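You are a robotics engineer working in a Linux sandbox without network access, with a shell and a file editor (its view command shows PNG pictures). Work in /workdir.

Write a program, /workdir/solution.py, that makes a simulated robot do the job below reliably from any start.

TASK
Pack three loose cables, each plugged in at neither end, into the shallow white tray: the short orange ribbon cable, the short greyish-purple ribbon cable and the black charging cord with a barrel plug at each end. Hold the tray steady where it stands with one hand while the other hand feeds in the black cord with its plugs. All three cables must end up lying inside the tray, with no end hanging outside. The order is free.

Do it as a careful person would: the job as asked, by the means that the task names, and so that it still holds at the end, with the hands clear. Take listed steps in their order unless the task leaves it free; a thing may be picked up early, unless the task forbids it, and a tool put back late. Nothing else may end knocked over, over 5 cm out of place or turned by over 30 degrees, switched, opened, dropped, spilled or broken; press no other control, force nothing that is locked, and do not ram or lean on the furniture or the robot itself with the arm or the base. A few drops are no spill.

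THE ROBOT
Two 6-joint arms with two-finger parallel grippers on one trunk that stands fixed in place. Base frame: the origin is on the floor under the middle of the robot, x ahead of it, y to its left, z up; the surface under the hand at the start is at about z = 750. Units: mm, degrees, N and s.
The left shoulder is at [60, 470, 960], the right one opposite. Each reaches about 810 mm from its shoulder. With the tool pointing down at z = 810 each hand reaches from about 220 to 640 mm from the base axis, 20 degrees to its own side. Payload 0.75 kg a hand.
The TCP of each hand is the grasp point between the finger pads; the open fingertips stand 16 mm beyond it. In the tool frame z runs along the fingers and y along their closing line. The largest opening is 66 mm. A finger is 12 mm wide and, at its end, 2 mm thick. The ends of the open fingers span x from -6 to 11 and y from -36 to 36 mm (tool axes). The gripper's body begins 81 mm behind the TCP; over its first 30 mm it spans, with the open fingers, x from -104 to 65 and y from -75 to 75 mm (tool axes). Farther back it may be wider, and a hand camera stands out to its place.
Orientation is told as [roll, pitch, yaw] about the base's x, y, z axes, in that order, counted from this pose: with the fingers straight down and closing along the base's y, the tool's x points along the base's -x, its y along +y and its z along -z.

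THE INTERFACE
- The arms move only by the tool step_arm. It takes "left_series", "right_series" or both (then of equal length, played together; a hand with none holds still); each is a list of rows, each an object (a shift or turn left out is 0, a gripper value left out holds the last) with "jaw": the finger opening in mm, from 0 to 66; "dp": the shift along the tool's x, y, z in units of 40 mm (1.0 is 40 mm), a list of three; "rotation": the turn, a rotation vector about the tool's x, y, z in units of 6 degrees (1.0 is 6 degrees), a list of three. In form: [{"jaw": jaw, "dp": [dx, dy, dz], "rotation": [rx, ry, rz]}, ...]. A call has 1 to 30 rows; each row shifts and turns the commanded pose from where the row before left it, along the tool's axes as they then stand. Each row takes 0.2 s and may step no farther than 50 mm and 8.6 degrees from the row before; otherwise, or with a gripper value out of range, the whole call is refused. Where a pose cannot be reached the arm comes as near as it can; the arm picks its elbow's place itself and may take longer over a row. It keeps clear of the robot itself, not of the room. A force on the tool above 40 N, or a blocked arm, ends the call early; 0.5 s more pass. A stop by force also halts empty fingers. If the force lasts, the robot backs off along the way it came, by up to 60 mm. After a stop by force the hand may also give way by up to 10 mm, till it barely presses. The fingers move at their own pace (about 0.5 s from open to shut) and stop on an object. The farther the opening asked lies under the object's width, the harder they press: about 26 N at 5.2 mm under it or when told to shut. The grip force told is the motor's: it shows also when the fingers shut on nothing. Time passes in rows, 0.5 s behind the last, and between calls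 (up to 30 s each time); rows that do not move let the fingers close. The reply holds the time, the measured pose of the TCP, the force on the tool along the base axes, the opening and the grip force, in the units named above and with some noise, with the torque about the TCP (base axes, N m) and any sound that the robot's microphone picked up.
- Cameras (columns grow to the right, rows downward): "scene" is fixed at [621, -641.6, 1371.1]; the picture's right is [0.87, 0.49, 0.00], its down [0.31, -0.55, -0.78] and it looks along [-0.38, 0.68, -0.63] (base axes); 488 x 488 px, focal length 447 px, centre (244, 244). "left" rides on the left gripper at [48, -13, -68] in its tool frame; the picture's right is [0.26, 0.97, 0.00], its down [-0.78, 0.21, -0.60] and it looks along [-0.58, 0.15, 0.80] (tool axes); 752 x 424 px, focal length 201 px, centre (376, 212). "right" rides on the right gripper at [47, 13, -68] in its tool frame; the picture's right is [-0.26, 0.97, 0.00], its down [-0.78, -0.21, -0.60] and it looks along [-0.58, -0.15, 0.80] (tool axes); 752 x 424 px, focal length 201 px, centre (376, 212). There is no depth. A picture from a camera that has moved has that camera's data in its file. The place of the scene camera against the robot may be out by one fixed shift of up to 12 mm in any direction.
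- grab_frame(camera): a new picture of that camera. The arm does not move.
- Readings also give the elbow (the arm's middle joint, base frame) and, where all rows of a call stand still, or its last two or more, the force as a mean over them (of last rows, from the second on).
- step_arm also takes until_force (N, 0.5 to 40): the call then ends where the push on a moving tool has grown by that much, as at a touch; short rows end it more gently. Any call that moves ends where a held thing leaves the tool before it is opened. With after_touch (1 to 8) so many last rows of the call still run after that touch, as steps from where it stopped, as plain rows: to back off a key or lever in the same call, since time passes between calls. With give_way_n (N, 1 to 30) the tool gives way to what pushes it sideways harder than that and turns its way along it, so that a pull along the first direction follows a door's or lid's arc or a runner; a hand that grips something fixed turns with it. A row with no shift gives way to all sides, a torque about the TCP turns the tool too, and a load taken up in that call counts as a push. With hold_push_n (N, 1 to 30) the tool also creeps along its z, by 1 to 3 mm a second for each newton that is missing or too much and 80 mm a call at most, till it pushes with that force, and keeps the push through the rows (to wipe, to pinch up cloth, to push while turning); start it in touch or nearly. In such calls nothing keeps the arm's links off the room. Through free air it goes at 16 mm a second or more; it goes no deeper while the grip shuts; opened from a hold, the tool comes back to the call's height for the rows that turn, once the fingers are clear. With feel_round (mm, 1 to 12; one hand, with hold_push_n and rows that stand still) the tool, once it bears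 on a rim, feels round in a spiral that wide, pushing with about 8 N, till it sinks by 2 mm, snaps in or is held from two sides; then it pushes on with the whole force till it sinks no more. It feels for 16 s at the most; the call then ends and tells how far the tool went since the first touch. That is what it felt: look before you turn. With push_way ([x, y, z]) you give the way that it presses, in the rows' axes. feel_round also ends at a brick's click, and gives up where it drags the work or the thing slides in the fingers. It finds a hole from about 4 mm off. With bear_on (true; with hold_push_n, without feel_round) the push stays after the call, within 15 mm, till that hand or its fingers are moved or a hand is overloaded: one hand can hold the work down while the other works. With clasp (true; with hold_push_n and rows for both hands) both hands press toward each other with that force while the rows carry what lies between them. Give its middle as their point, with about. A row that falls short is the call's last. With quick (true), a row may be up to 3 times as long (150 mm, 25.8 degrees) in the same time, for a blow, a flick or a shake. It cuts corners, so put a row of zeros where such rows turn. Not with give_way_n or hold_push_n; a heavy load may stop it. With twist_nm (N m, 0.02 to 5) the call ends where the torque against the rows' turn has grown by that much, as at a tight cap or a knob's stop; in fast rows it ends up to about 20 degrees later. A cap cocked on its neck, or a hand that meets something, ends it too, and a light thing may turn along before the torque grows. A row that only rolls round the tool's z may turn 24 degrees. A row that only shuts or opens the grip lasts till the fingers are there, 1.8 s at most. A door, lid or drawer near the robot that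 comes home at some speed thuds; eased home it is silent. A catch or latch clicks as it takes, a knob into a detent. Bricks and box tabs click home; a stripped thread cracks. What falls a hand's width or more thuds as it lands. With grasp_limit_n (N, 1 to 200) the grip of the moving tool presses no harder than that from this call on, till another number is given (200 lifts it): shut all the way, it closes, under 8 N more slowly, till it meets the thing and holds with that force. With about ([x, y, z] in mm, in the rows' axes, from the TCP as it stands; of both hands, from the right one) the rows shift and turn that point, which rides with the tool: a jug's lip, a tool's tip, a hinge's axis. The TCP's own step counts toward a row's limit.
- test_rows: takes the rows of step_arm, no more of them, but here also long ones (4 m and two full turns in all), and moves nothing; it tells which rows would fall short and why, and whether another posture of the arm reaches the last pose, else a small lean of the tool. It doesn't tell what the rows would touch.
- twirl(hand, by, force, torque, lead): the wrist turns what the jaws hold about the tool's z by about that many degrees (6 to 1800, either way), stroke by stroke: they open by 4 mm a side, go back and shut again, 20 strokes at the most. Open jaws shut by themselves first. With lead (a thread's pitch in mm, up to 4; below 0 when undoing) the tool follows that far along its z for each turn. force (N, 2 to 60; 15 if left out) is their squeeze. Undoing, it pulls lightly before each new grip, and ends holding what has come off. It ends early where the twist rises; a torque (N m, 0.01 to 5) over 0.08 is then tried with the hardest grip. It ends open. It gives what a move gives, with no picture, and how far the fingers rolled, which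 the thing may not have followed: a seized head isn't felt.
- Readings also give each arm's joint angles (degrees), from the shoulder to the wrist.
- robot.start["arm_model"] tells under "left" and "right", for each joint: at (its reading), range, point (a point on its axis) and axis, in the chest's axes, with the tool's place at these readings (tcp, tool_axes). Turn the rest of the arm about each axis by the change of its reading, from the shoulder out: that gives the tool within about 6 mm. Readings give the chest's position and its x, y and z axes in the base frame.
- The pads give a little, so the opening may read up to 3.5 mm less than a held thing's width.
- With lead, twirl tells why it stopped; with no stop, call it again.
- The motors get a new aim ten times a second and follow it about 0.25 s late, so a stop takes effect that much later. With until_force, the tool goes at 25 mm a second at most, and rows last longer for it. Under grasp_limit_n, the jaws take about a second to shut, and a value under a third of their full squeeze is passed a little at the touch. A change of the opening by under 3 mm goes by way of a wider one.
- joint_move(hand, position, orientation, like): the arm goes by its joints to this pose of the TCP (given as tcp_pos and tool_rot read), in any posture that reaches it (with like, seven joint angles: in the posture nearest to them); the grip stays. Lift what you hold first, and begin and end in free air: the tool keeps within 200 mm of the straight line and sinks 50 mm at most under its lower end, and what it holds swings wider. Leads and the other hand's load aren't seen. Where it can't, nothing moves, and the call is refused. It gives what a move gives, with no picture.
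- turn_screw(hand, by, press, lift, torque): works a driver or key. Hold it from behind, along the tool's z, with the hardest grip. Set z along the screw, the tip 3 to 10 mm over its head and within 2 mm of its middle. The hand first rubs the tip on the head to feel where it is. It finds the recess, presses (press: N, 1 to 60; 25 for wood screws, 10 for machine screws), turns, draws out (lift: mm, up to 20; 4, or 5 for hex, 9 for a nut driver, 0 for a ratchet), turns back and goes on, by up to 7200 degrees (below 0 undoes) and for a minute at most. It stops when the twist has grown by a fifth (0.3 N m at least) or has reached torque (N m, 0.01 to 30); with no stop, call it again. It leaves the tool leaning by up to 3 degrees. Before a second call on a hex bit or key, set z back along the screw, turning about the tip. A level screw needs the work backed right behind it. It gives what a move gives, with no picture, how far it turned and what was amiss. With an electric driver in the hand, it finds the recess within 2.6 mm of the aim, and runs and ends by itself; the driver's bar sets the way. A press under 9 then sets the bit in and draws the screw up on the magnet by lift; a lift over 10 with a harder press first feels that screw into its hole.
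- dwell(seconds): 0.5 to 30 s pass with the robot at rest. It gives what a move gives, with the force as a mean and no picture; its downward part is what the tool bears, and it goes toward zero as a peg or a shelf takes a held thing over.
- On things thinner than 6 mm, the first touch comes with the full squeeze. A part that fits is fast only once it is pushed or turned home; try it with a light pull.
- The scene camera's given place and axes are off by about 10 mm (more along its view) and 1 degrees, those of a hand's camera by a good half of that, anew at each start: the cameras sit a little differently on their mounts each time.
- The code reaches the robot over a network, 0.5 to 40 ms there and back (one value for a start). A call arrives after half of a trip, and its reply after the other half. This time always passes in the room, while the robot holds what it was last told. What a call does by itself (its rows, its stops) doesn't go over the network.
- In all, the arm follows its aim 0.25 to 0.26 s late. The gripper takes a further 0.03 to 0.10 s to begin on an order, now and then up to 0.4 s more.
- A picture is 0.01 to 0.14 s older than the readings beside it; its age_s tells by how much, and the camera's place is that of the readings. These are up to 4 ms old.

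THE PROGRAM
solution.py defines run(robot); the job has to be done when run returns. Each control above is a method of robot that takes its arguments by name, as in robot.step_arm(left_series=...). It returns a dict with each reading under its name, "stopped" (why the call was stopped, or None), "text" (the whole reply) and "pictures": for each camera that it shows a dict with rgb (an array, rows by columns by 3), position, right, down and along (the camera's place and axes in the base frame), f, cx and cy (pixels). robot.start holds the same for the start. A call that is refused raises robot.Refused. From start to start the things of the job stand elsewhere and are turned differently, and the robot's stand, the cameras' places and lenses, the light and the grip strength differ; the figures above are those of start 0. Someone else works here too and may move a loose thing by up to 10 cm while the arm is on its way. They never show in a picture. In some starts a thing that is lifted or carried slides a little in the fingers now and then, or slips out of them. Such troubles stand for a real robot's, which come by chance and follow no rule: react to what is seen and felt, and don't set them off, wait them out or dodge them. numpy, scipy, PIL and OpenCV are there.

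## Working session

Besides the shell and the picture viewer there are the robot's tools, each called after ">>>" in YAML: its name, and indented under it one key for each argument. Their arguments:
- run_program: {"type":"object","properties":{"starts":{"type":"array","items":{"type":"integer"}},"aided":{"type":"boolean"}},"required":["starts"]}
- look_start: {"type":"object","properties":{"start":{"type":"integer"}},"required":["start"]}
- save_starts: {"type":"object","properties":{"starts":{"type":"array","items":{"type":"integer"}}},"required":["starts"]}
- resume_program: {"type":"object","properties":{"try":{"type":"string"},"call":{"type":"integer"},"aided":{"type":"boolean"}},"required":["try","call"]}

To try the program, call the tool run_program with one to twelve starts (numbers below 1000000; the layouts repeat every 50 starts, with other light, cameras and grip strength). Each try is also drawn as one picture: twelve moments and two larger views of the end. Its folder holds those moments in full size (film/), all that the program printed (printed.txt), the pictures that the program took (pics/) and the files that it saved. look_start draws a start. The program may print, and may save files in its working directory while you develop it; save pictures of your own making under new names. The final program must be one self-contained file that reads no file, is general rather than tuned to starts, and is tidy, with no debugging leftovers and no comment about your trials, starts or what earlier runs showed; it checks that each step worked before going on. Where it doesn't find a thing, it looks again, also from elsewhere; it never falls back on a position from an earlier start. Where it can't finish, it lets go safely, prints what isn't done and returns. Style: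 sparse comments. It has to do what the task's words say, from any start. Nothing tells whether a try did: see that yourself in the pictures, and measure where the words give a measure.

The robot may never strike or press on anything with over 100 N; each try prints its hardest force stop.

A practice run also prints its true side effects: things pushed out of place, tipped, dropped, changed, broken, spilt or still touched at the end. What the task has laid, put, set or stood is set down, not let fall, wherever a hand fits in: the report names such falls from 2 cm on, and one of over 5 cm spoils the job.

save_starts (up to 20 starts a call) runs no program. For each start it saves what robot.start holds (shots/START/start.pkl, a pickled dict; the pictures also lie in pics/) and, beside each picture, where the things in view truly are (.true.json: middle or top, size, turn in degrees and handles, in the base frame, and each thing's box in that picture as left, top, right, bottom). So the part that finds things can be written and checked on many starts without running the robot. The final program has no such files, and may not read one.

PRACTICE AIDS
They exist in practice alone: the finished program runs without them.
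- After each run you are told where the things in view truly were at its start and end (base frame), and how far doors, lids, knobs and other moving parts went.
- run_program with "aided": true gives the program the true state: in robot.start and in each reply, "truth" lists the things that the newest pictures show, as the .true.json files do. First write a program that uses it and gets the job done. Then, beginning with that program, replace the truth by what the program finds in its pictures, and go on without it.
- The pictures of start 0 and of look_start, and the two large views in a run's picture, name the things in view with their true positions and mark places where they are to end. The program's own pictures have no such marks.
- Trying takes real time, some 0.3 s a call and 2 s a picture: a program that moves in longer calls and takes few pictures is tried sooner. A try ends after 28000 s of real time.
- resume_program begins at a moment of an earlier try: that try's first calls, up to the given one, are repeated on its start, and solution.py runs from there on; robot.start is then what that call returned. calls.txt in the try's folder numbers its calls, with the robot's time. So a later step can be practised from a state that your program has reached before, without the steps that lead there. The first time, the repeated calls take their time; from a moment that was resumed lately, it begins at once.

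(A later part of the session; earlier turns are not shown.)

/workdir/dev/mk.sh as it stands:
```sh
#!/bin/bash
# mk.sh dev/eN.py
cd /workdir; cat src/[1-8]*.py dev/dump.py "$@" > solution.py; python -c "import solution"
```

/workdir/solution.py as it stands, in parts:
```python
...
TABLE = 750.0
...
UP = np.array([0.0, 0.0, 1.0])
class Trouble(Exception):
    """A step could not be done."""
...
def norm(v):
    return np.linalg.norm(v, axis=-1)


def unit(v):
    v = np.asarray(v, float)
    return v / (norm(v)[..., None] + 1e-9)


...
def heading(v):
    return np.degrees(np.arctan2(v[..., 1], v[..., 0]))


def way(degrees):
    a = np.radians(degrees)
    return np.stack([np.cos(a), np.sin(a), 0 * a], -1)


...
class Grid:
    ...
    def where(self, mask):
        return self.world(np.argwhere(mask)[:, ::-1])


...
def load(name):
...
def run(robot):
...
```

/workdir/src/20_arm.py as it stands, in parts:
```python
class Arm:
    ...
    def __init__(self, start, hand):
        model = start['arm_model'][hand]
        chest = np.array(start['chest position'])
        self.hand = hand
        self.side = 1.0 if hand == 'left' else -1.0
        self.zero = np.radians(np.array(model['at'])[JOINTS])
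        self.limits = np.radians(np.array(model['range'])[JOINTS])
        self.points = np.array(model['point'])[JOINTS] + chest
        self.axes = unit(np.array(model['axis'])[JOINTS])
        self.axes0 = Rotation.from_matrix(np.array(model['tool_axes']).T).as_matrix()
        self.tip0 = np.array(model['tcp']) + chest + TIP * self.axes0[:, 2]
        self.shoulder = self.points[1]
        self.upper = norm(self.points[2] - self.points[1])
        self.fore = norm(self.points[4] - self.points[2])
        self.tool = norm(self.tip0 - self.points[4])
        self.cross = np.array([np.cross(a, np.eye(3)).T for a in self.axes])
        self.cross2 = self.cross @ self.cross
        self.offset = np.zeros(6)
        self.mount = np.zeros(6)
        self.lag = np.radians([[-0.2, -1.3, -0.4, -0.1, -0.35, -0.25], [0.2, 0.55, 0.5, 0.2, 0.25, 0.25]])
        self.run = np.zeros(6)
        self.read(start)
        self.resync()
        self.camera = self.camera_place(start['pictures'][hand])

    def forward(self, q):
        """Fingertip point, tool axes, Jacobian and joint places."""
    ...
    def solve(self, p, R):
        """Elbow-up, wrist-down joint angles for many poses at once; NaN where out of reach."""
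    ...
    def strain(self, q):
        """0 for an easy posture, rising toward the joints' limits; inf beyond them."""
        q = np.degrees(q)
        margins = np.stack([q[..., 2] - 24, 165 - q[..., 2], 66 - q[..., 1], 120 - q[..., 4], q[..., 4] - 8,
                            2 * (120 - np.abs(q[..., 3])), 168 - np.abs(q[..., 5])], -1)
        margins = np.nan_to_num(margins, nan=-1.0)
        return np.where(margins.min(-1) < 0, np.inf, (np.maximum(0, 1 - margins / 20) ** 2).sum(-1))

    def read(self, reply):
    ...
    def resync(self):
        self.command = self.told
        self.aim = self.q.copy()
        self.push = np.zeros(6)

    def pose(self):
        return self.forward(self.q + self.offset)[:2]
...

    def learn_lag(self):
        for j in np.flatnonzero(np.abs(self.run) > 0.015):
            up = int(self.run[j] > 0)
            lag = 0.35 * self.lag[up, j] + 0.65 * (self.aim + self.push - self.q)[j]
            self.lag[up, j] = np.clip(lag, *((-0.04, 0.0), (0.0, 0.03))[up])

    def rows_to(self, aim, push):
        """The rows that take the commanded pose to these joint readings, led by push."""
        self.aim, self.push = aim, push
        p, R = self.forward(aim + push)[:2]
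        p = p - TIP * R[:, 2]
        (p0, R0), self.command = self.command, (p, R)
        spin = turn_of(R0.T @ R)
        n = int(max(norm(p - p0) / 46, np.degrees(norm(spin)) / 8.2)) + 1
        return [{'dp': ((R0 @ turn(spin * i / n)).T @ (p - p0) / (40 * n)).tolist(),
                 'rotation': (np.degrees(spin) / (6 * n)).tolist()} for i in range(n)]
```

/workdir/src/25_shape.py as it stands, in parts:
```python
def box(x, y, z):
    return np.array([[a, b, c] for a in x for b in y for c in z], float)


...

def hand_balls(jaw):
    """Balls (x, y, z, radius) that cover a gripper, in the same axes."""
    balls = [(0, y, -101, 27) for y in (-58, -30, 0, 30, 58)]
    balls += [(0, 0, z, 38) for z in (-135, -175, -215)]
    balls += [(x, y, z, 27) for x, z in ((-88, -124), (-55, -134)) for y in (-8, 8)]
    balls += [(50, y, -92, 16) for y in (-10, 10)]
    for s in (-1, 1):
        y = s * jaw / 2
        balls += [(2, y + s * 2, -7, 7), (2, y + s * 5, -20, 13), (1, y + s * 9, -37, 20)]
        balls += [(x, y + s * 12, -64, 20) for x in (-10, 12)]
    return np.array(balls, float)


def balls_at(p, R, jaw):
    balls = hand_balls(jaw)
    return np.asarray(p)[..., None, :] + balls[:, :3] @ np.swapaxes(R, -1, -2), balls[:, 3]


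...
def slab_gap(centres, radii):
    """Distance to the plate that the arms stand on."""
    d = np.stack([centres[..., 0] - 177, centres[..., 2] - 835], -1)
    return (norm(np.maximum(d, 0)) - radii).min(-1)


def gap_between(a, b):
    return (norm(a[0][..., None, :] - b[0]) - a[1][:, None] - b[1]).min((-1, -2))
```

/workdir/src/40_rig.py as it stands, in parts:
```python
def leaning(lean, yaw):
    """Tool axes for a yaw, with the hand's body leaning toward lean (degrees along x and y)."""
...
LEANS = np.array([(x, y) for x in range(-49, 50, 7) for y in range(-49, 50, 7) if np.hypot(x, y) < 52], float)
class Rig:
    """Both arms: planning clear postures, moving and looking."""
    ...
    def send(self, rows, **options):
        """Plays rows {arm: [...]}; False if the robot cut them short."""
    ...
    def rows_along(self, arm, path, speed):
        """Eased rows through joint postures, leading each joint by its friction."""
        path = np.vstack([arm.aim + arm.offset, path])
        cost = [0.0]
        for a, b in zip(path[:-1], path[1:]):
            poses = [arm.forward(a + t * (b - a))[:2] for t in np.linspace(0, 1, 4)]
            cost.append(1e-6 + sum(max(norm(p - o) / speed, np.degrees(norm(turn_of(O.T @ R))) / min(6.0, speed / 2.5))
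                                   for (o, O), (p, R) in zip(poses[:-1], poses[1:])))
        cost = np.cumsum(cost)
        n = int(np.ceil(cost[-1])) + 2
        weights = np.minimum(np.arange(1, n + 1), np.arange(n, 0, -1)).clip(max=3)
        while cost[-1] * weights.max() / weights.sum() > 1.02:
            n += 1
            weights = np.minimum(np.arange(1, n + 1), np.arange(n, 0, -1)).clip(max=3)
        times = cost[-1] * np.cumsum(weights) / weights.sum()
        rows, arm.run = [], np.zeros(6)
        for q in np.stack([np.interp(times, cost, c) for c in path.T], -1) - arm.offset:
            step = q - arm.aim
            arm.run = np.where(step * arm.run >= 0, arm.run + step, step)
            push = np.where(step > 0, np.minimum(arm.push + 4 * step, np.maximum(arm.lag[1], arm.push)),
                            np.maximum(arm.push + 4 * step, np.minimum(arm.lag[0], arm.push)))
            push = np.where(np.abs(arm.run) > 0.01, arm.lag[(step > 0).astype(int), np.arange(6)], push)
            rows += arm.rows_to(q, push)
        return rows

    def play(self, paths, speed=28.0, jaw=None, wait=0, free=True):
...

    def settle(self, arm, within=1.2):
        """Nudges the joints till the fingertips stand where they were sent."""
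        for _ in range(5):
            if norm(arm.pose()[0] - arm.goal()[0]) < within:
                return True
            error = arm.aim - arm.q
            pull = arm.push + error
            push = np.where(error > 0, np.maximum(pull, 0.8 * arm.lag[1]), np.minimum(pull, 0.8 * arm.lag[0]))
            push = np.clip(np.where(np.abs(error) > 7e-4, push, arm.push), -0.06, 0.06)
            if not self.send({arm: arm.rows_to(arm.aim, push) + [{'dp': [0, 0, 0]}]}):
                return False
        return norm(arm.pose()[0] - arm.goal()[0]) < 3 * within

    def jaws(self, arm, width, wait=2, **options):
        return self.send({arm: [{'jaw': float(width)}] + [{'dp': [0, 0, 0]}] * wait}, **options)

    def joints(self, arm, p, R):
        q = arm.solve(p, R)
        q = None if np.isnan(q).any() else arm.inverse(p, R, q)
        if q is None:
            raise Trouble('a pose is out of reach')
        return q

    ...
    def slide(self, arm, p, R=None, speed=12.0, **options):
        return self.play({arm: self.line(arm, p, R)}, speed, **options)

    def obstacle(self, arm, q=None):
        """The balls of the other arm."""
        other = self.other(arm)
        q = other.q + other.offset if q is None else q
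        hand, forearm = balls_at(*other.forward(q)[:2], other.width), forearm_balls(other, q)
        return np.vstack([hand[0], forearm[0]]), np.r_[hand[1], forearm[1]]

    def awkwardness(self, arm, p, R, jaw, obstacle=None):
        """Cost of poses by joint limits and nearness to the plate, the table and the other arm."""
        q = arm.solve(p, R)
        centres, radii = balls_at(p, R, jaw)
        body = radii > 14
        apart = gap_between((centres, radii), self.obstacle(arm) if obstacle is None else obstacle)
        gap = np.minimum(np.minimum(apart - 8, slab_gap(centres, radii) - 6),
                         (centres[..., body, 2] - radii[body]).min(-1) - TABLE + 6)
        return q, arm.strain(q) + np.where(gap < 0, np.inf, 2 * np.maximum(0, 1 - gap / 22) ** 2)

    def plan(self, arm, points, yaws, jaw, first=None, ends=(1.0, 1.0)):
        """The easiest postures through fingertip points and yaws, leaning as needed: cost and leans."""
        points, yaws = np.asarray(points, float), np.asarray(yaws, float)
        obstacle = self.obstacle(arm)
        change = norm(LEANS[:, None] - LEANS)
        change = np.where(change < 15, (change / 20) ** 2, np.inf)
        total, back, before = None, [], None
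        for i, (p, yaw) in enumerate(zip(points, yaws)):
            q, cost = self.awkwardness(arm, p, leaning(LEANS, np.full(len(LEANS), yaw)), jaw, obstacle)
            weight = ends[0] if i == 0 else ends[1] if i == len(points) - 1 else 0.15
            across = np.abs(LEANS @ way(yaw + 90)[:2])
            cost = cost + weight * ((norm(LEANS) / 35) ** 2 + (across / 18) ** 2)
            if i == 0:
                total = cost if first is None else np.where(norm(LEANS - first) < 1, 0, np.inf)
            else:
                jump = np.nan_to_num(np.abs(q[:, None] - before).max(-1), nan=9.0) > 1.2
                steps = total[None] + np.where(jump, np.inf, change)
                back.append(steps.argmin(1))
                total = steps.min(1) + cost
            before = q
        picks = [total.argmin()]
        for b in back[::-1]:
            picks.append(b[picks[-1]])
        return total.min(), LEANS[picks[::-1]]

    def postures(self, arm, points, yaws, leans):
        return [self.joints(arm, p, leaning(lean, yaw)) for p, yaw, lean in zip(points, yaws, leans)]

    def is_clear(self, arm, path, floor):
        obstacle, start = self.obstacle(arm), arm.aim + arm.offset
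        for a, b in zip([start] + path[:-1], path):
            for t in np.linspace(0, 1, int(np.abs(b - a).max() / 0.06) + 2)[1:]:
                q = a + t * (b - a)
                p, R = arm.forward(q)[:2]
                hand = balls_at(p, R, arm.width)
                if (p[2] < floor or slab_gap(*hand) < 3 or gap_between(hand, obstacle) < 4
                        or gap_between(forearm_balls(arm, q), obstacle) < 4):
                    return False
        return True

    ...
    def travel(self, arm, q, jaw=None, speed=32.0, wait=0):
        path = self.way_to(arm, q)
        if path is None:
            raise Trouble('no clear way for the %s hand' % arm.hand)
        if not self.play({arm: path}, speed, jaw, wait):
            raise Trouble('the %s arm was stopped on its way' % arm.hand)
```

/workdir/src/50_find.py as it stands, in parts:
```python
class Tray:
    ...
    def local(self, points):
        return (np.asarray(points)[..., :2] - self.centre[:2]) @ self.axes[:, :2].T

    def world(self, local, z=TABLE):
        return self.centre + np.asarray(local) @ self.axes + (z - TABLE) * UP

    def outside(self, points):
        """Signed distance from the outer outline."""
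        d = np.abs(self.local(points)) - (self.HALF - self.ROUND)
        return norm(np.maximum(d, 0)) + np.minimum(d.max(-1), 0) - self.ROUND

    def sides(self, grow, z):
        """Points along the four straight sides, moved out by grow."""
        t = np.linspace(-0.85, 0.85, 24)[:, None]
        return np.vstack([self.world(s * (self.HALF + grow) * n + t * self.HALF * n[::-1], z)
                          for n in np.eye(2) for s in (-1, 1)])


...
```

```bash
cd /workdir; cat runs/011_start0/moves.txt | tr -s ' '
```

```text
r 9 goal [ 330. -330. 950.] err [-0.3 2.1 1.2] qerr [-0.1 -0.2 0. 0.7 -0.2 -0.1] push [-0.2 -1.3 0.5 0.2 -0.3 -0.2] F [12.6 7.6 2.5] w 66.2 
l 11 goal [266.1 330. 800.5] err [ 1.3 -3. 2.4] qerr [ 0.2 -0.5 -0.1 0.3 -0.1 -0.1] push [-0.2 -1.3 0.5 0.2 -0.3 0.2] F [10. -7.3 -4.2] w 15.7 
l 6 goal [261.5 330. 762.8] err [ 0.5 -1.5 0.8] qerr [ 0.1 -0.1 -0.1 0.3 0. -0.5] push [ 0.2 0.6 0.6 0. -0.3 -0.2] F [ 3.9 -0.5 6.3] w 15.7 
l 2 goal [261.5 330. 762.8] err [ 0.2 0.7 -0. ] qerr [-0.3 -0.1 0.2 0.4 -0.3 -0.5] push [-0.3 0.7 0.7 -0.3 -0.3 0.3] F [ 2.7 -3.5 6.3] w 15.7 
l 4 goal [260. 330. 753.8] err [-0.8 -1.4 0.9] qerr [ 0.2 -0.2 0.1 0.3 0. -0.2] push [ 0.2 0.6 0.7 0. -0.3 0. ] F [ 3. -1.6 7.1] w 15.7 
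l 3 goal [260. 330. 751.8] err [-1.3 -1.2 -0.4] qerr [ 0.3 -0. 0.2 0.2 -0.2 -0.1] push [ 0.2 0.6 0.7 0. -0.3 0. ] F [ 3.4 -0.7 6.9] w 15.7 
l 3 goal [260. 330. 749.8] err [-1.4 -1.1 0.3] qerr [ 0.2 -0.2 0.3 0.3 -0.2 -0.1] push [ 0.2 0.6 0.7 0. -0.3 0. ] F [ 3. -1.3 10.6] w 15.6 
l 3 goal [260. 330. 747.8] err [-1.2 -1.2 2.2] qerr [ 0.3 -0.6 0.3 0.2 0.1 -0.1] push [ 0.2 0.6 0.7 0. -0.3 0. ] F [ 0.1 -1.1 21.2] w 15.0 
l 3 goal [260. 330. 745.8] err [-1.1 -1.3 4.1] qerr [ 0.2 -1.1 0.3 0.3 0.4 -0.1] push [ 0.2 0.6 0.7 0. -0.3 0. ] F [-1.2 1.1 26.7] w 14.8 
l 3 goal [260. 330. 743.8] err [-1. -1.5 6. ] qerr [ 0.2 -1.5 0.3 0.3 0.7 -0.2] push [ 0.2 0.6 0.7 0. -0.3 0. ] F [-3.9 2.8 35. ] w 14.4 
l 6 goal [260. 330. 764.8] err [-3.2 -0.5 -0.3] qerr [ 0.2 -0.1 0.4 0.5 -0.1 -0.3] push [ 0.2 -1. 0.1 -0.1 0.2 0.3] F [ -3.5 1. -10.8] w 15.8 
l 6 goal [260. 330. 800.8] err [ 0.7 -1.6 1.2] qerr [ 0.2 -0.3 0. 0.1 -0.2 0.3] push [ 0.2 -0.9 -0.4 -0.1 0.3 0.5] F [ -2.6 0.3 -10.6] w 15.8 
l 16 goal [300. 520. 800.5] err [-0.7 -2.5 -2.4] qerr [-0.3 0.5 0.1 1.6 -0.3 -1.5] push [-0.4 -0.7 0.6 -0.2 -0.3 0.3] F [11.3 1.2 -5. ] w 15.8 
l 6 goal [300. 520. 762.5] err [-1.1 -3.7 -1.4] qerr [-0. 0.2 0.2 2.1 -0.1 -1. ] push [-0.4 0.6 0.6 -0.1 -0.1 0.2] F [2.7 1.5 7.7] w 15.8 
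l 2 goal [300. 520. 762.5] err [-1.1 -0.3 -1.3] qerr [ 0.1 0.3 -0. -0.1 0. 0.1] push [-0.4 -0.8 -0.3 -2.2 0.4 1.2] F [ -4.2 0. -10.3] w 15.8 
l 2 goal [300. 520. 762.5] err [ 1.2 -2.9 0.5] qerr [ 0.2 -0.1 -0.1 1.4 0.1 -0.6] push [-0.4 -1.1 -0.3 0. 0.4 0. ] F [ 2.9 0.9 -8.6] w 15.8 
l 2 goal [300. 520. 762.5] err [-0.4 -2.2 0. ] qerr [-0.1 -0.1 0.2 1.4 -0.2 -0.8] push [-0.6 0.4 0.4 -1.4 -0. 1. ] F [ 4.4 -0.4 6.4] w 15.8 
l 2 goal [300. 520. 762.5] err [-1.2 -1.6 -1.2] qerr [ 0.6 0.2 0.2 -0.8 -0.1 0.6] push [ 0.2 0.5 -0.3 -2.8 0.4 1.9] F [-10.8 -1. 2.9] w 15.8 
l 2 goal [300. 520. 762.5] err [ 1.1 -5.2 -0.7] qerr [ 0.4 0.2 -0.1 2.1 -0. -0.8] push [-0.5 -0.8 -0.5 0. 0.5 0. ] F [-0.7 -0.7 -7.2] w 15.8 
l 4 goal [300. 520. 753.5] err [ 2.2 -2.5 0.2] qerr [-0. 0. -0.1 2. -0.2 -1.3] push [-0.5 0.5 -0.1 0. -0. 0. ] F [ 2.9 -0.1 7.1] w 15.8 
l 3 goal [300. 520. 751.5] err [ 2. -2.9 0.1] qerr [ 0. 0.1 -0.1 2. -0.1 -1.3] push [-0.5 0.5 -0. 0. -0. 0. ] F [ 2.3 -0.7 5.8] w 15.8 
l 3 goal [300. 520. 749.5] err [ 1.8 -2.6 -0. ] qerr [-0. 0.1 -0.1 2.1 -0.2 -1.4] push [-0.5 0.5 0. 0. -0. 0. ] F [-0.4 1.8 9.8] w 15.9 
l 3 goal [300. 520. 747.5] err [ 2.2 -2.4 1.9] qerr [-0.1 -0.4 -0.1 2.1 0.2 -1.4] push [-0.5 0.5 0. 0. -0. 0. ] F [-0.6 3.6 18.7] w 16.6 
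l 3 goal [300. 520. 745.5] err [ 2.6 -2.2 3.6] qerr [-0.1 -0.8 0. 2.1 0.2 -1.5] push [-0.5 0.5 0.1 0. -0. 0. ] F [-2.3 0.6 34.3] w 17.6 
l 3 goal [300. 520. 743.5] err [ 2.7 -2.1 5.5] qerr [-0.1 -1.3 0.1 2.1 0.5 -1.5] push [-0.5 0.5 0.1 0. -0. 0. ] F [-10.7 -0.9 37.3] w 17.7 
l 6 goal [300. 520. 764.5] err [-0.1 -2.9 -0.1] qerr [-0.4 0. 0. 2.7 0.2 -2.3] push [-0.5 -1. -0.4 -0.1 0.4 0.1] F [ -4. -0.8 -12.3] w 15.9 
l 6 goal [300. 520. 800.5] err [ 0.2 -1.9 -0.8] qerr [-0.5 0.1 0.2 1.9 -0.3 -1.7] push [-0.5 -1. -0.4 -0.2 0.3 0.2] F [ -2.6 -1.8 -11.9] w 15.9 
l 23 goal [430. -42.1 798. ] err [ 0.2 1. -1.5] qerr [ 0.1 0.5 -0.8 -0.8 0.9 1.5] push [ 0.2 0.5 -0.5 0. 0.5 1.3] F [-20.2 23. 1.1] w 15.9 
l 6 goal [430. -55.7 762.5] err [2.9 2.7 0.2] qerr [-0.2 -0.1 -0. -0.7 0.2 0.4] push [ 0.1 0.2 0. -0.5 -0. 0.3] F [-7.4 11.9 4.8] w 15.9 
l 2 goal [430. -55.7 762.5] err [-1. -0.4 -1.2] qerr [ 0.1 0.3 -0.3 0. 0.2 0.2] push [ 0.3 0.2 0. 0.4 -0.2 -0.1] F [-20.3 23.9 4. ] w 15.9 
l 2 goal [430. -55.7 762.5] err [ 1.5 0.3 -1.7] qerr [-0.1 0.3 -0.2 -0. -0.2 -0.2] push [-0.1 -0.9 0.4 0.4 -0.4 -0.3] F [ 14.9 -19.7 -1.5] w 15.9 
l 2 goal [430. -55.7 762.5] err [-1.3 0.4 -0.5] qerr [ 0. 0.3 -0.5 -0.1 0.8 0.3] push [ 0.2 -1.1 0.5 0.4 0. 0.3] F [-8.4 10.8 -1.1] w 15.9 
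l 2 goal [430. -55.7 762.5] err [-0.6 0.2 -0.1] qerr [ 0. 0.3 -0.6 -0.1 0.7 0.4] push [-0.1 -1.4 1.1 0.5 -0.8 -0. ] F [-2. 2.8 -1.2] w 15.9 
l 4 goal [430. -60. 754.3] err [-1. -0.2 -1.1] qerr [ 0.1 0.1 0. -0.2 0. 0.5] push [ 0.2 0.2 0. -0.1 0. 0.3] F [-21.1 26.3 3.5] w 15.9 
l 3 goal [430. -60. 752.3] err [-0.2 -1.1 0.3] qerr [ 0.1 0.4 -0.9 -0.3 0.6 0.5] push [ 0.2 0.2 0. 0. -0.1 0.1] F [-15.3 20. 4. ] w 15.9 
l 3 goal [430. -60. 750.3] err [ 0.1 -1.8 2.6] qerr [ 0.1 0.4 -1.4 -0.3 1. 0.3] push [ 0.2 0.2 0. 0.2 -0.1 0. ] F [-21.9 26.6 7.1] w 15.9 
l 3 goal [430. -60. 748.3] err [ 0.1 -1.9 4.6] qerr [ 0.1 0.1 -1.2 -0.3 1. 0.3] push [ 0.2 0.2 0. 0.3 -0.1 0. ] F [-7.9 10. 7.1] w 15.9 
l 3 goal [430. -60. 746.3] err [ 0.9 -3. 6.5] qerr [ 0.1 0.2 -1.7 -0.3 1.2 0.4] push [ 0.2 0.2 0. 0.4 -0.1 0. ] F [-14.4 18.6 10.1] w 16.3 
l 3 goal [430. -60. 744.3] err [ 1. -3.1 8.5] qerr [ 0.1 0. -1.7 -0.3 1.4 0.5] push [ 0.2 0.2 0. 0.5 -0.1 0. ] F [-3.5 6.6 12.3] w 16.8 
l 6 goal [430. -60. 765.3] err [ -1.6 1.7 -12.6] qerr [ 0.2 1.5 -0.8 -0.8 0.2 0.2] push [ 0.2 -1.1 0.4 -0.8 0. 0.3] F [ 15.7 -19.3 -8. ] w 15.9 
l 6 goal [430. -60. 801.3] err [ 1.4 1.8 -4.6] qerr [ 0.2 0.4 -0.1 -1.4 -0.2 0. ] push [ 0.2 -2. 0. -1.2 0. 0.3] F [-5.1 7. -6.4] w 16.0 
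l 14 goal [247.9 250. 797.2] err [ 5.1 -3.5 5.5] qerr [-0.3 -0.8 -0.5 0.3 0. -0.3] push [-0.2 -2.3 0.4 0.5 -0.1 0.3] F [10.3 -9.4 -4.7] w 16.0 
l 6 goal [234.3 250. 761.7] err [ 1.6 -1.1 0.9] qerr [-0.2 -0.2 -0. 0.3 -0.2 -0.1] push [ 0.2 0.2 0.7 0.3 -0.2 0. ] F [ 4.2 -2.6 6.4] w 16.0 
l 2 goal [234.3 250. 761.7] err [ 0.5 1.6 -0.4] qerr [ 0.2 -0.1 0.2 -0.8 -0.3 -0. ] push [ 0.4 0.4 0.7 -1. 0.1 0.4] F [ 2. -0.7 4. ] w 16.0 
l 2 goal [234.3 250. 761.7] err [-0.6 1. -1.1] qerr [ 0.1 0.3 -0.1 -0.3 0.2 0.2] push [0. 0.6 0. 0.1 0.4 0.4] F [-9.7 8.1 3.6] w 16.0 
l 2 goal [234.3 250. 761.7] err [ 0.7 -2.1 0.8] qerr [ 0. -0.1 -0.1 0.4 -0.1 -0.1] push [-0.1 -1.4 0.6 0.4 -0. 0. ] F [ 9.7 -8.8 -7.1] w 16.0 
l 2 goal [234.3 250. 761.7] err [ 1.4 2.9 -0.2] qerr [-0.1 -0.2 0.2 -0.8 -0.2 0.1] push [-0.1 0.3 0.7 -1. 0.1 0.4] F [ 2.9 -4.9 2.5] w 16.0 
l 2 goal [234.3 250. 761.7] err [-0.8 0.1 -0.3] qerr [ 0.1 -0. 0.1 -0.1 -0.1 -0.1] push [0.3 0.4 0. 0.1 0.3 0. ] F [-7.6 8.4 3.9] w 16.0 
l 4 goal [230. 250. 753.5] err [-0.7 -1.2 1.2] qerr [ 0.3 -0.1 -0.2 -0.2 0.3 0.3] push [ 0.4 0.3 0.8 0.2 -0. 0. ] F [ 4.4 -3.9 5.9] w 16.0 
l 3 goal [230. 250. 751.5] err [-0.9 -0.8 2.3] qerr [ 0.3 -0.4 -0.1 -0.3 0.4 0.3] push [ 0.4 0.3 0.7 0.2 -0. 0. ] F [ 2.3 0.6 10.5] w 15.9 
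l 3 goal [230. 250. 749.5] err [-0.5 -0.8 4.1] qerr [ 0.3 -0.7 -0.1 -0.4 0.7 0.5] push [ 0.4 0.3 0.7 0.2 -0. 0. ] F [ 3.8 2.2 16.7] w 15.1 
l 3 goal [230. 250. 747.5] err [-0.3 -0.8 6. ] qerr [ 0.3 -1.1 0. -0.5 0.8 0.6] push [ 0.4 0.3 0.6 0.2 -0. 0. ] F [ 2.3 4. 23.7] w 14.7 
l 3 goal [230. 250. 745.5] err [-0.2 -0.9 7.9] qerr [ 0.3 -1.4 0. -0.6 1.1 0.7] push [ 0.4 0.3 0.6 0.2 -0. 0. ] F [ 1.7 6.3 27.4] w 14.3 
l 3 goal [230. 250. 743.5] err [ 0.4 -0.9 9.3] qerr [ 0.1 -1.7 0.1 -0.4 1.2 0.3] push [ 0.4 0.3 0.5 0.2 -0. 0. ] F [ 0.7 6.5 35.6] w 13.2 
l 6 goal [230. 250. 764.5] err [1.4 0.7 2.1] qerr [ 0.3 -0.7 0.3 -0.9 -0.4 -0.2] push [ 0.4 -1.7 0.7 -1.2 0.1 0.5] F [ 7.5 -8.7 -10. ] w 15.8 
l 6 goal [230. 250. 800.5] err [-0.5 0.9 -0. ] qerr [ 0.3 -0.1 0.1 -0.6 -0. 0.7] push [ 0.4 -1.3 0. -0.6 0.4 0.7] F [ -1.5 3.1 -10.1] w 15.8 
l 23 goal [420. 260. 800.5] err [-2.4 0.3 -1.4] qerr [ 0. 0. 0.3 0.2 -0. -0.3] push [ 0. 0.3 0. -0.2 -0. 0. ] F [-12.6 7.8 3.6] w 15.8 
l 6 goal [420. 260. 762.5] err [-0.6 0.4 0.7] qerr [ 0. -0. -0.2 -0. 0.5 -0. ] push [-0. 0.3 0.8 -0.2 -0. 0. ] F [ 4.7 -3.4 5.4] w 15.8 
l 4 goal [420. 260. 753.5] err [-0.1 -0. -0.4] qerr [ 0. 0. 0.1 -0.1 -0.2 0. ] push [-0. 0.3 0.9 -0.2 -0.3 0. ] F [ 3.3 -1.5 5.3] w 15.8 
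l 3 goal [420. 260. 751.5] err [-0.3 0.2 0.2] qerr [ 0. -0.1 0.2 -0.1 -0.3 0. ] push [-0. 0.3 0.9 -0.2 -0.3 0. ] F [ 3.3 -1.8 6.1] w 15.8 
l 3 goal [420. 260. 749.5] err [-0.6 0.2 0.5] qerr [ 0. -0.2 0.2 -0.1 -0.1 0.1] push [-0. 0.3 0.9 -0.2 -0.3 0. ] F [ 1. -0.7 5.7] w 15.8 
l 3 goal [420. 260. 747.5] err [-0.9 0.3 1.6] qerr [ 0.1 -0.4 0.3 -0.1 -0. 0.1] push [-0. 0.3 0.9 -0.2 -0.3 0. ] F [ 5.1 -2.5 10.9] w 15.8 
l 3 goal [420. 260. 745.5] err [-0.8 0.4 3.5] qerr [ 0. -0.6 0.3 -0.1 0.3 0.1] push [-0. 0.3 0.9 -0.2 -0.3 0. ] F [ 0. -0.6 15.9] w 16.0 
l 3 goal [420. 260. 743.5] err [-0.8 0.4 5.5] qerr [ 0. -0.9 0.4 -0.1 0.4 0.1] push [-0. 0.3 0.9 -0.2 -0.3 0. ] F [ 1.3 -1.2 19.4] w 15.8 
l 6 goal [420. 260. 764.5] err [-4.7 2.5 -4.3] qerr [ 0. 0.4 0.4 0. 0.2 -0. ] push [-0. -1.2 0.4 -0.2 0.4 0. ] F [ 1. -0.5 -8.9] w 15.8 
l 6 goal [420. 260. 800.5] err [-0.6 -0.4 -1.7] qerr [ 0. 0.3 -0.2 0.1 0.2 0. ] push [-0. -1.4 -0.2 -0.2 0.2 0. ] F [ -3.1 1.2 -10. ] w 15.8 
```

```bash
cd /workdir
python - <<'E'
s=open('src/20_arm.py').read()
s=s.replace("""[[-0.2, -1.3, -0.4, -0.1, -0.35, -0.25], [0.2, 0.55, 0.5, 0.2, 0.25, 0.25]]""","""[[-0.2, -0.9, -0.4, -0.2, -0.35, -0.25], [0.2, 0.55, 0.6, 0.2, 0.25, 0.25]]""")
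s=s.replace("""margins = np.stack([q[..., 2] - 24, 165""","""margins = np.stack([0.7 * (q[..., 2] - 44), 165""")
s=s.replace("""        self.push = np.zeros(6)

    def pose""","""        self.push, self.bias = np.zeros((2, 6))

    def pose""")
a=s.index('    def learn_lag'); b=s.index('    def rows_to')
s=s[:a]+'''    def lags(self, q):
        """How far each joint trails when it runs down and up; the shoulder trails more the farther out it works."""
        out = self.upper * np.sin(q[1] + 0.2) + self.fore * np.sin(q[1] + q[2])
        return self.lag - np.outer([0.028, 0.01], np.eye(6)[1]) * np.clip((out - 200) / 370, 0, 1.1) ** 2

    def learn_lag(self):
        error = self.aim + self.push + self.bias - self.q - self.lags(self.aim)
        for j in np.flatnonzero(np.abs(self.run) > 0.015):
            up = int(self.run[j] > 0)
            self.lag[up, j] = np.clip(self.lag[up, j] + 0.35 * error[up, j], *((-0.03, 0.0), (0.0, 0.02))[up])

'''+s[b:]
s=s.replace("self.forward(aim + push)[:2]","self.forward(aim + push + self.bias)[:2]")
open('src/20_arm.py','w').write(s)

s=open('src/40_rig.py').read()
s=s.replace("""            push = np.where(step > 0, np.minimum(arm.push + 4 * step, np.maximum(arm.lag[1], arm.push)),
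                            np.maximum(arm.push + 4 * step, np.minimum(arm.lag[0], arm.push)))
            push = np.where(np.abs(arm.run) > 0.01, arm.lag[(step > 0).astype(int), np.arange(6)], push)
""","""            low, high = arm.lags(q)
            push = np.where(np.abs(arm.run) > 0.01, np.where(step > 0, high, low),
                            np.clip(arm.push + 4 * step, low, high))
""")
a=s.index('    def settle'); b=s.index('    def jaws')
s=s[:a]+'''    def settle(self, arm, within=2.2):
        """Nudges the joints that keep the fingertips from where they were sent."""
        for _ in range(3):
            if norm(arm.pose()[0] - arm.goal()[0]) < within:
                break
            error = arm.aim - arm.q
            off = norm(arm.forward(arm.q)[2][:3].T) * np.abs(error) > 1.2
            low, high = arm.lags(arm.aim)
            arm.bias = np.clip(arm.bias + 0.8 * error * off, -0.05, 0.05)
            push = np.where(off, 0.6 * np.where(error > 0, high, low) + 0.4 * arm.push, arm.push)
            if not self.send({arm: arm.rows_to(arm.aim, push) + [{'dp': [0, 0, 0]}]}):
                return False
        return norm(arm.pose()[0] - arm.goal()[0]) < 7

'''+s[b:]
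a=s.index('    def awkwardness'); b=s.index('    def plan')
s=s[:a]+'''    def awkwardness(self, arm, p, R, jaw, obstacle=None):
        """Cost of poses by joint limits and nearness to the plate, the table and the other arm."""
        q = arm.solve(p, R)
        centres, radii = balls_at(p, R, jaw)
        body = radii > 14
        gap = np.minimum(slab_gap(centres, radii) - 6, (centres[..., body, 2] - radii[body]).min(-1) - TABLE + 6)
        others, sizes = self.obstacle(arm) if obstacle is None else obstacle
        near = cKDTree(centres.reshape(-1, 3)[::3]).query(others, distance_upper_bound=170)[0] < 170
        if near.any():
            gap = np.minimum(gap, gap_between((centres, radii), (others[near], sizes[near])) - 8)
        return q, arm.strain(q) + np.where(gap < 0, np.inf, 2 * np.maximum(0, 1 - gap / 22) ** 2)

'''+s[b:]
s=s.replace("def plan(self, arm, points, yaws, jaw, first=None, ends=(1.0, 1.0)):","def plan(self, arm, points, yaws, jaw, tray, ends=(1.0, 0.5)):")
s=s.replace("""            q, cost = self.awkwardness(arm, p, leaning(LEANS, np.full(len(LEANS), yaw)), jaw, obstacle)
""","""            R = leaning(LEANS, np.full(len(LEANS), yaw))
            q, cost = self.awkwardness(arm, p, R, jaw, obstacle)
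            gap = tray.finger_gap(p, R, jaw if i in (0, len(points) - 1) else 5)
            cost = cost + np.where(gap < 0.5, np.inf, 2 * np.maximum(0, 1 - gap / 6) ** 2)
""")
s=s.replace("total = cost if first is None else np.where(norm(LEANS - first) < 1, 0, np.inf)","total = cost")
s=s.replace("""            before = q
""","""            before = q
            if np.isinf(total.min()):
                return np.inf, None
""")
s=s.replace("""            raise Trouble('no clear way for the %s hand' % arm.hand)
""","""            raise Trouble('no clear way for the %s hand' % arm.hand)
        arm.bias = np.zeros(6)
""")
a=s.index('    def postures'); b=s.index('    def is_clear')
s=s[:a]+s[b:]
open('src/40_rig.py','w').write(s)

s=open('src/25_shape.py').read()
s=s.replace('''def gap_between(a, b):
    return (norm(a[0][..., None, :] - b[0]) - a[1][:, None] - b[1]).min((-1, -2))
''','''def gap_between(a, b):
    squares = (a[0] ** 2).sum(-1)[..., None] + (b[0] ** 2).sum(-1) - 2 * a[0] @ b[0].T
    return (np.sqrt(squares.clip(0)) - a[1][:, None] - b[1]).min((-1, -2))
''')
s=s.replace('''def hand_balls(jaw):''','''def finger_edges(jaw):
    """Points on the outer edges of both fingers."""
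    return np.vstack([box((-3 - 0.37 * d, 8 + 0.29 * d), np.array([-1, 1]) * (jaw / 2 + 3 + 0.37 * d), (-d,))
                      for d in range(0, 41, 5)])


def hand_balls(jaw):''')
open('src/25_shape.py','w').write(s)

s=open('src/50_find.py').read()
s=s.replace('''    def sides(self''','''    def finger_gap(self, p, R, jaw):
        """How far fingers at these poses keep from the walls, all inside or all outside."""
        points = p + finger_edges(jaw) @ np.swapaxes(R, -1, -2)
        depth, above = self.outside(points), points[..., 2] - self.RIM
        return np.maximum(np.maximum(depth, above).min(-1), np.maximum(-depth - self.WALL, above).min(-1))

    def sides(self''')
open('src/50_find.py','w').write(s)
E
cat > src/60_carry.py <<'E'


def glide(marks):
    """Points and headings in small steps through marks of (point, heading)."""
    marks = np.array([np.r_[p, h] for p, h in marks])
    steps = [marks[:1]]
    for a, b in zip(marks[:-1], marks[1:]):
        n = int(max(norm(b[:3] - a[:3]) / 22, abs(b[3] - a[3]) / 18)) + 1
        steps.append(a + np.linspace(0, 1, n + 1)[1:, None] * (b - a))
    steps = np.vstack(steps)
    return steps[:, :3], steps[:, 3]


class Carry:
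    """A way to pinch a cable at the first mark and take it along the others."""

    def __init__(self, rig, arm, tray, marks, jaw=17.0):
        self.rig, self.arm, self.jaw = rig, arm, jaw
        self.points, headings = glide(marks)
        plans = [rig.plan(arm, self.points, headings + flip, jaw, tray) + (headings + flip,) for flip in (0, 180)]
        self.cost, self.leans, self.yaws = min(plans, key=lambda plan: plan[0])

    def pose(self, i):
        """The fingertips' pose, raised by as much as a leaning finger's corner dips."""
        R = leaning(self.leans[i], self.yaws[i])
        return self.points[i] + UP * max(3 * R[2, 0], -8 * R[2, 0]), R

    def hover(self):
        p, R = self.pose(0)
        over = p - R[:, 2] * max(35, (Tray.RIM + 35 - p[2]) / -R[2, 2])
        self.rig.travel(self.arm, self.rig.joints(self.arm, over, R), jaw=self.jaw, wait=1)

    def sink(self, z):
        """Lowers the fingertips to z, or till they touch."""
        rig, arm = self.rig, self.arm
        for _ in range(12):
            now, goal = arm.pose()[0], arm.goal()[0]
            if now[2] < z + 0.7 or arm.force[2] > 13 or goal[2] < now[2] - 4.5:
                break
            if not rig.slide(arm, goal - UP * min(now[2] - z + 0.3, 3.0), speed=4, free=False):
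                return False
        return True

    def pinch(self):
        rig, arm = self.rig, self.arm
        p, R = self.pose(0)
        return (rig.slide(arm, p - 14 * R[:, 2]) and rig.settle(arm)
                and rig.slide(arm, p - 2.5 * R[:, 2], speed=5, free=False) and self.sink(p[2])
                and rig.jaws(arm, 0) and arm.width > 0.6)

    def take(self, speed=14.0):
        rig, arm = self.rig, self.arm
        arm.bias = np.zeros(6)
        path = [rig.joints(arm, *self.pose(i)) for i in range(1, len(self.points))]
        return rig.play({arm: path}, speed, free=False)

    def set_down(self, z):
        return self.sink(z + self.pose(-1)[0][2] - self.points[-1][2])

    def let_go(self):
        rig, arm = self.rig, self.arm
        rig.jaws(arm, max(12.0, arm.width + 8))
        p, R = arm.goal()
        back = unit(UP - 2 * R[:, 2])
        rig.slide(arm, p + 14 * back, speed=7)
        rig.slide(arm, p + 62 * back, speed=16)


def easiest(options, make, tries=10, enough=4.0):
    """The best carry among options of (cost, ...), trying the cheapest first."""
    best, total = None, np.inf
    options = sorted(options, key=lambda option: option[0])
    for i, option in enumerate(options[:6 * tries]):
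        if option[0] >= total or (best is not None and (i >= tries or best.cost < enough)):
            break
        carry = make(*option[1:])
        if option[0] + carry.cost < total:
            best, total = carry, option[0] + carry.cost
    return best
E
cat > src/65_hold.py <<'E'


def hold_poses(tray):
    """Poses that hold the rim, as (cost, point, axes, pinches): a pinch along a wall, or fingers laid across it."""
    poses = []
    for normal in np.vstack([np.eye(2), -np.eye(2)]):
        along = np.array([-normal[1], normal[0]])
        half, out = abs(along @ tray.HALF), tray.yaw + heading(normal)
        for t in np.linspace(-half + 28, half - 28, int(half / 14)):
            place = tray.world(normal * (tray.HALF - tray.WALL / 2) + t * along, tray.RIM)
            for tilt in range(-55, 56, 5):
                for yaw in (out + 90, out - 90):
                    R = leaning(tilt * way(out + 90)[:2], yaw)
                    poses.append((0.0, place - UP * (9 - max(3 * R[2, 0], -8 * R[2, 0])), R, True))
        for t in (-half + 14, -half + 30, 0, half - 30, half - 14):
            place = tray.world(normal * tray.HALF + t * along, tray.RIM)
            for swing in range(-45, 46, 15):
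                for tilt in (42, 48, 54):
                    R = leaning(tilt * way(out + swing)[:2], out + swing + 180)
                    R = R if R[2, 0] < 0 else R * [-1, -1, 1]
                    if t * swing >= 0:
                        poses.append((1.5 + (swing / 60) ** 2, place - R @ [11.5, 0, -12], R, False))
    return poses


def best_holds(rig, tray):
    """Hold poses for the right hand in the order of the room that they leave the left hand over the tray."""
    poses = hold_poses(tray)
    base, p, R, pinches = map(np.array, zip(*poses))
    q, cost = rig.awkwardness(rig.right, p, R, 10, (np.full((1, 3), 9e3), np.zeros(1)))
    cost = base + 0.7 * cost
    ring = tray.world([(0, 0), (0, 0), (35, 18), (35, -18), (-35, 18), (-35, -18)], TABLE + 8)
    leans, yaws = LEANS[::5], np.arange(0, 360, 60)
    turns = leaning(np.tile(leans, (len(yaws), 1)), np.repeat(yaws, len(leans)))
    points, turns = np.repeat(ring, len(turns), 0), np.tile(turns, (len(ring), 1, 1))
    holds = []
    for i in np.argsort(cost):
        if np.isinf(cost[i]) or (holds and cost[i] > min(h[0] for h in holds)):
            break
        room = rig.awkwardness(rig.left, points, turns, 12, rig.obstacle(rig.left, q[i]))[1]
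        room = (room.reshape(-1, len(leans)) + (norm(leans) / 35) ** 2).min(1).clip(max=6).mean()
        holds.append((cost[i] + room, p[i], R[i], pinches[i]))
    return [h[1:] for h in sorted(holds, key=lambda h: h[0])]
E
cat > dev/t_hold.py <<'E'
exec(open("solution.py").read())
import json,glob
class R: start=pickle.load(open('shots/0/start.pkl','rb'))
rig=Rig(R); rig.right.width=4
for n in range(30):
    for f in glob.glob(f'shots/{n}/pics/*.true.json')+glob.glob(f'shots/{n}/*.true.json'):
        d=json.load(open(f)); d=d if isinstance(d,list) else d.get('things',d)
        for t in d:
            if 'tray' in t['name']: T=t
    tray=Tray(*T['centre'][:2],T['yaw']); t0=time.time()
    H=best_holds(rig,tray)
    if not H: print(n,'none',tray.centre); continue
    p,Rm,pin=H[0]; q=rig.right.solve(p,Rm)
    print(n,len(H),pin,tray.local(p),'tilt %.0f'%np.degrees(np.arccos(-Rm[2,2])),'lean to %.0f'%heading(-Rm[:,2]),'stub down' if Rm[2,0]<0 else 'stub up',np.degrees(q).round(),'%.1fs'%(time.time()-t0))
E
dev/mk.sh; python dev/t_hold.py; python - <<'E'
import pickle
s=pickle.load(open('/workdir/shots/0/start.pkl','rb')); print(s['arm_model']['right']['range'])
E
```

```text
0 97 True [ 47.  -53.8] tilt 55 lean to -70 stub down [  51.   50.   87.   83.   45. -124.] 3.8s
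1 13 False [ 58.5 -25. ] tilt 54 lean to -75 stub down [  61.   56.   71.   78.   35. -105.] 0.6s
2 23 True [-73.7  27. ] tilt 55 lean to -107 stub down [  52.   54.   76.  101.   18. -115.] 0.9s
3 39 True [-73.7 -27. ] tilt 50 lean to -99 stub down [  58.   47.   89.  101.   18. -117.] 1.3s
4 159 True [73.8 27. ] tilt 55 lean to -92 stub down [  49.   43.  103.  112.   33. -140.] 5.2s
5 31 True [ 73.8 -27. ] tilt 50 lean to -130 stub down [  64.   48.   87. -109.   12.  119.] 1.0s
6 58 True [-47.  -53.7] tilt 55 lean to -85 stub down [  56.   50.   86.   96.   32. -122.] 1.9s
7 32 False [45.  38.5] tilt 54 lean to -71 stub down [  59.   50.   84.   84.   38. -117.] 1.1s
8 52 True [ 73.8 -27. ] tilt 55 lean to -144 stub down [  72.   48.   91. -104.   29.  128.] 1.8s
9 62 True [47.  53.8] tilt 50 lean to -113 stub down [  53.   47.   88.  113.   12. -123.] 2.7s
10 36 True [-73.7 -27. ] tilt 55 lean to -84 stub down [  62.   49.   89.  104.   28. -127.] 1.7s
11 134 True [73.7 27. ] tilt 50 lean to -93 stub down [  55.   42.  100.  106.   25. -129.] 5.3s
12 34 True [-73.8  27. ] tilt 35 lean to -131 stub up [  60.   47.   79.  -20.   20. -152.] 1.5s
13 46 True [-73.8 -27. ] tilt 55 lean to -82 stub down [  57.   49.   89.   98.   33. -125.] 1.9s
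14 131 True [-73.8 -27. ] tilt 55 lean to -48 stub down [  48.   50.   85.   67.   62. -128.] 4.8s
15 82 True [-47.  -53.8] tilt 50 lean to -149 stub down [ 73.  47.  88. -85.  31. 114.] 3.6s
16 10 True [73.7 27. ] tilt 55 lean to -71 stub down [  60.   60.   65.   75.   40. -103.] 0.5s
17 52 True [-47.  -53.7] tilt 55 lean to -76 stub down [  50.   58.   67.   74.   43. -107.] 1.9s
18 36 True [ 47.  -53.7] tilt 55 lean to -76 stub down [  55.   53.   79.   84.   39. -116.] 1.2s
19 none [395. 253. 750.]
20 55 True [73.8 27. ] tilt 55 lean to -87 stub down [  54.   48.   91.  101.   32. -128.] 1.8s
21 11 True [-47.   53.7] tilt 55 lean to -67 stub down [  59.   61.   62.   72.   44. -103.] 0.4s
22 26 True [ 73.8 -27. ] tilt 35 lean to -111 stub down [ 60.  48.  78.  15.  20. -21.] 0.9s
23 10 False [58.5 41. ] tilt 54 lean to -136 stub down [ 74.  65.  52. -63.  27.  79.] 0.5s
24 44 True [-73.8 -27. ] tilt 55 lean to -53 stub down [  56.   61.   61.   66.   58. -109.] 2.0s
25 13 True [47.  53.8] tilt 40 lean to -119 stub down [62. 51. 73. -2. 16.  3.] 0.7s
26 37 True [47.  53.8] tilt 55 lean to -84 stub down [  53.   54.   78.   87.   34. -114.] 1.6s
27 12 True [47.  53.8] tilt 40 lean to -117 stub down [64. 52. 72. -3. 16.  4.] 0.7s
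28 none [380. 288. 750.]
29 17 True [-47.  -53.7] tilt 55 lean to -95 stub down [  57.   55.   75.   93.   23. -111.] 0.9s
[[-175.0, 175.0], [-104.0, 70.0], [0.0, 0.0], [2.0, 178.0], [-175.0, 175.0], [-105.0, 126.0], [-175.0, 175.0]]
```

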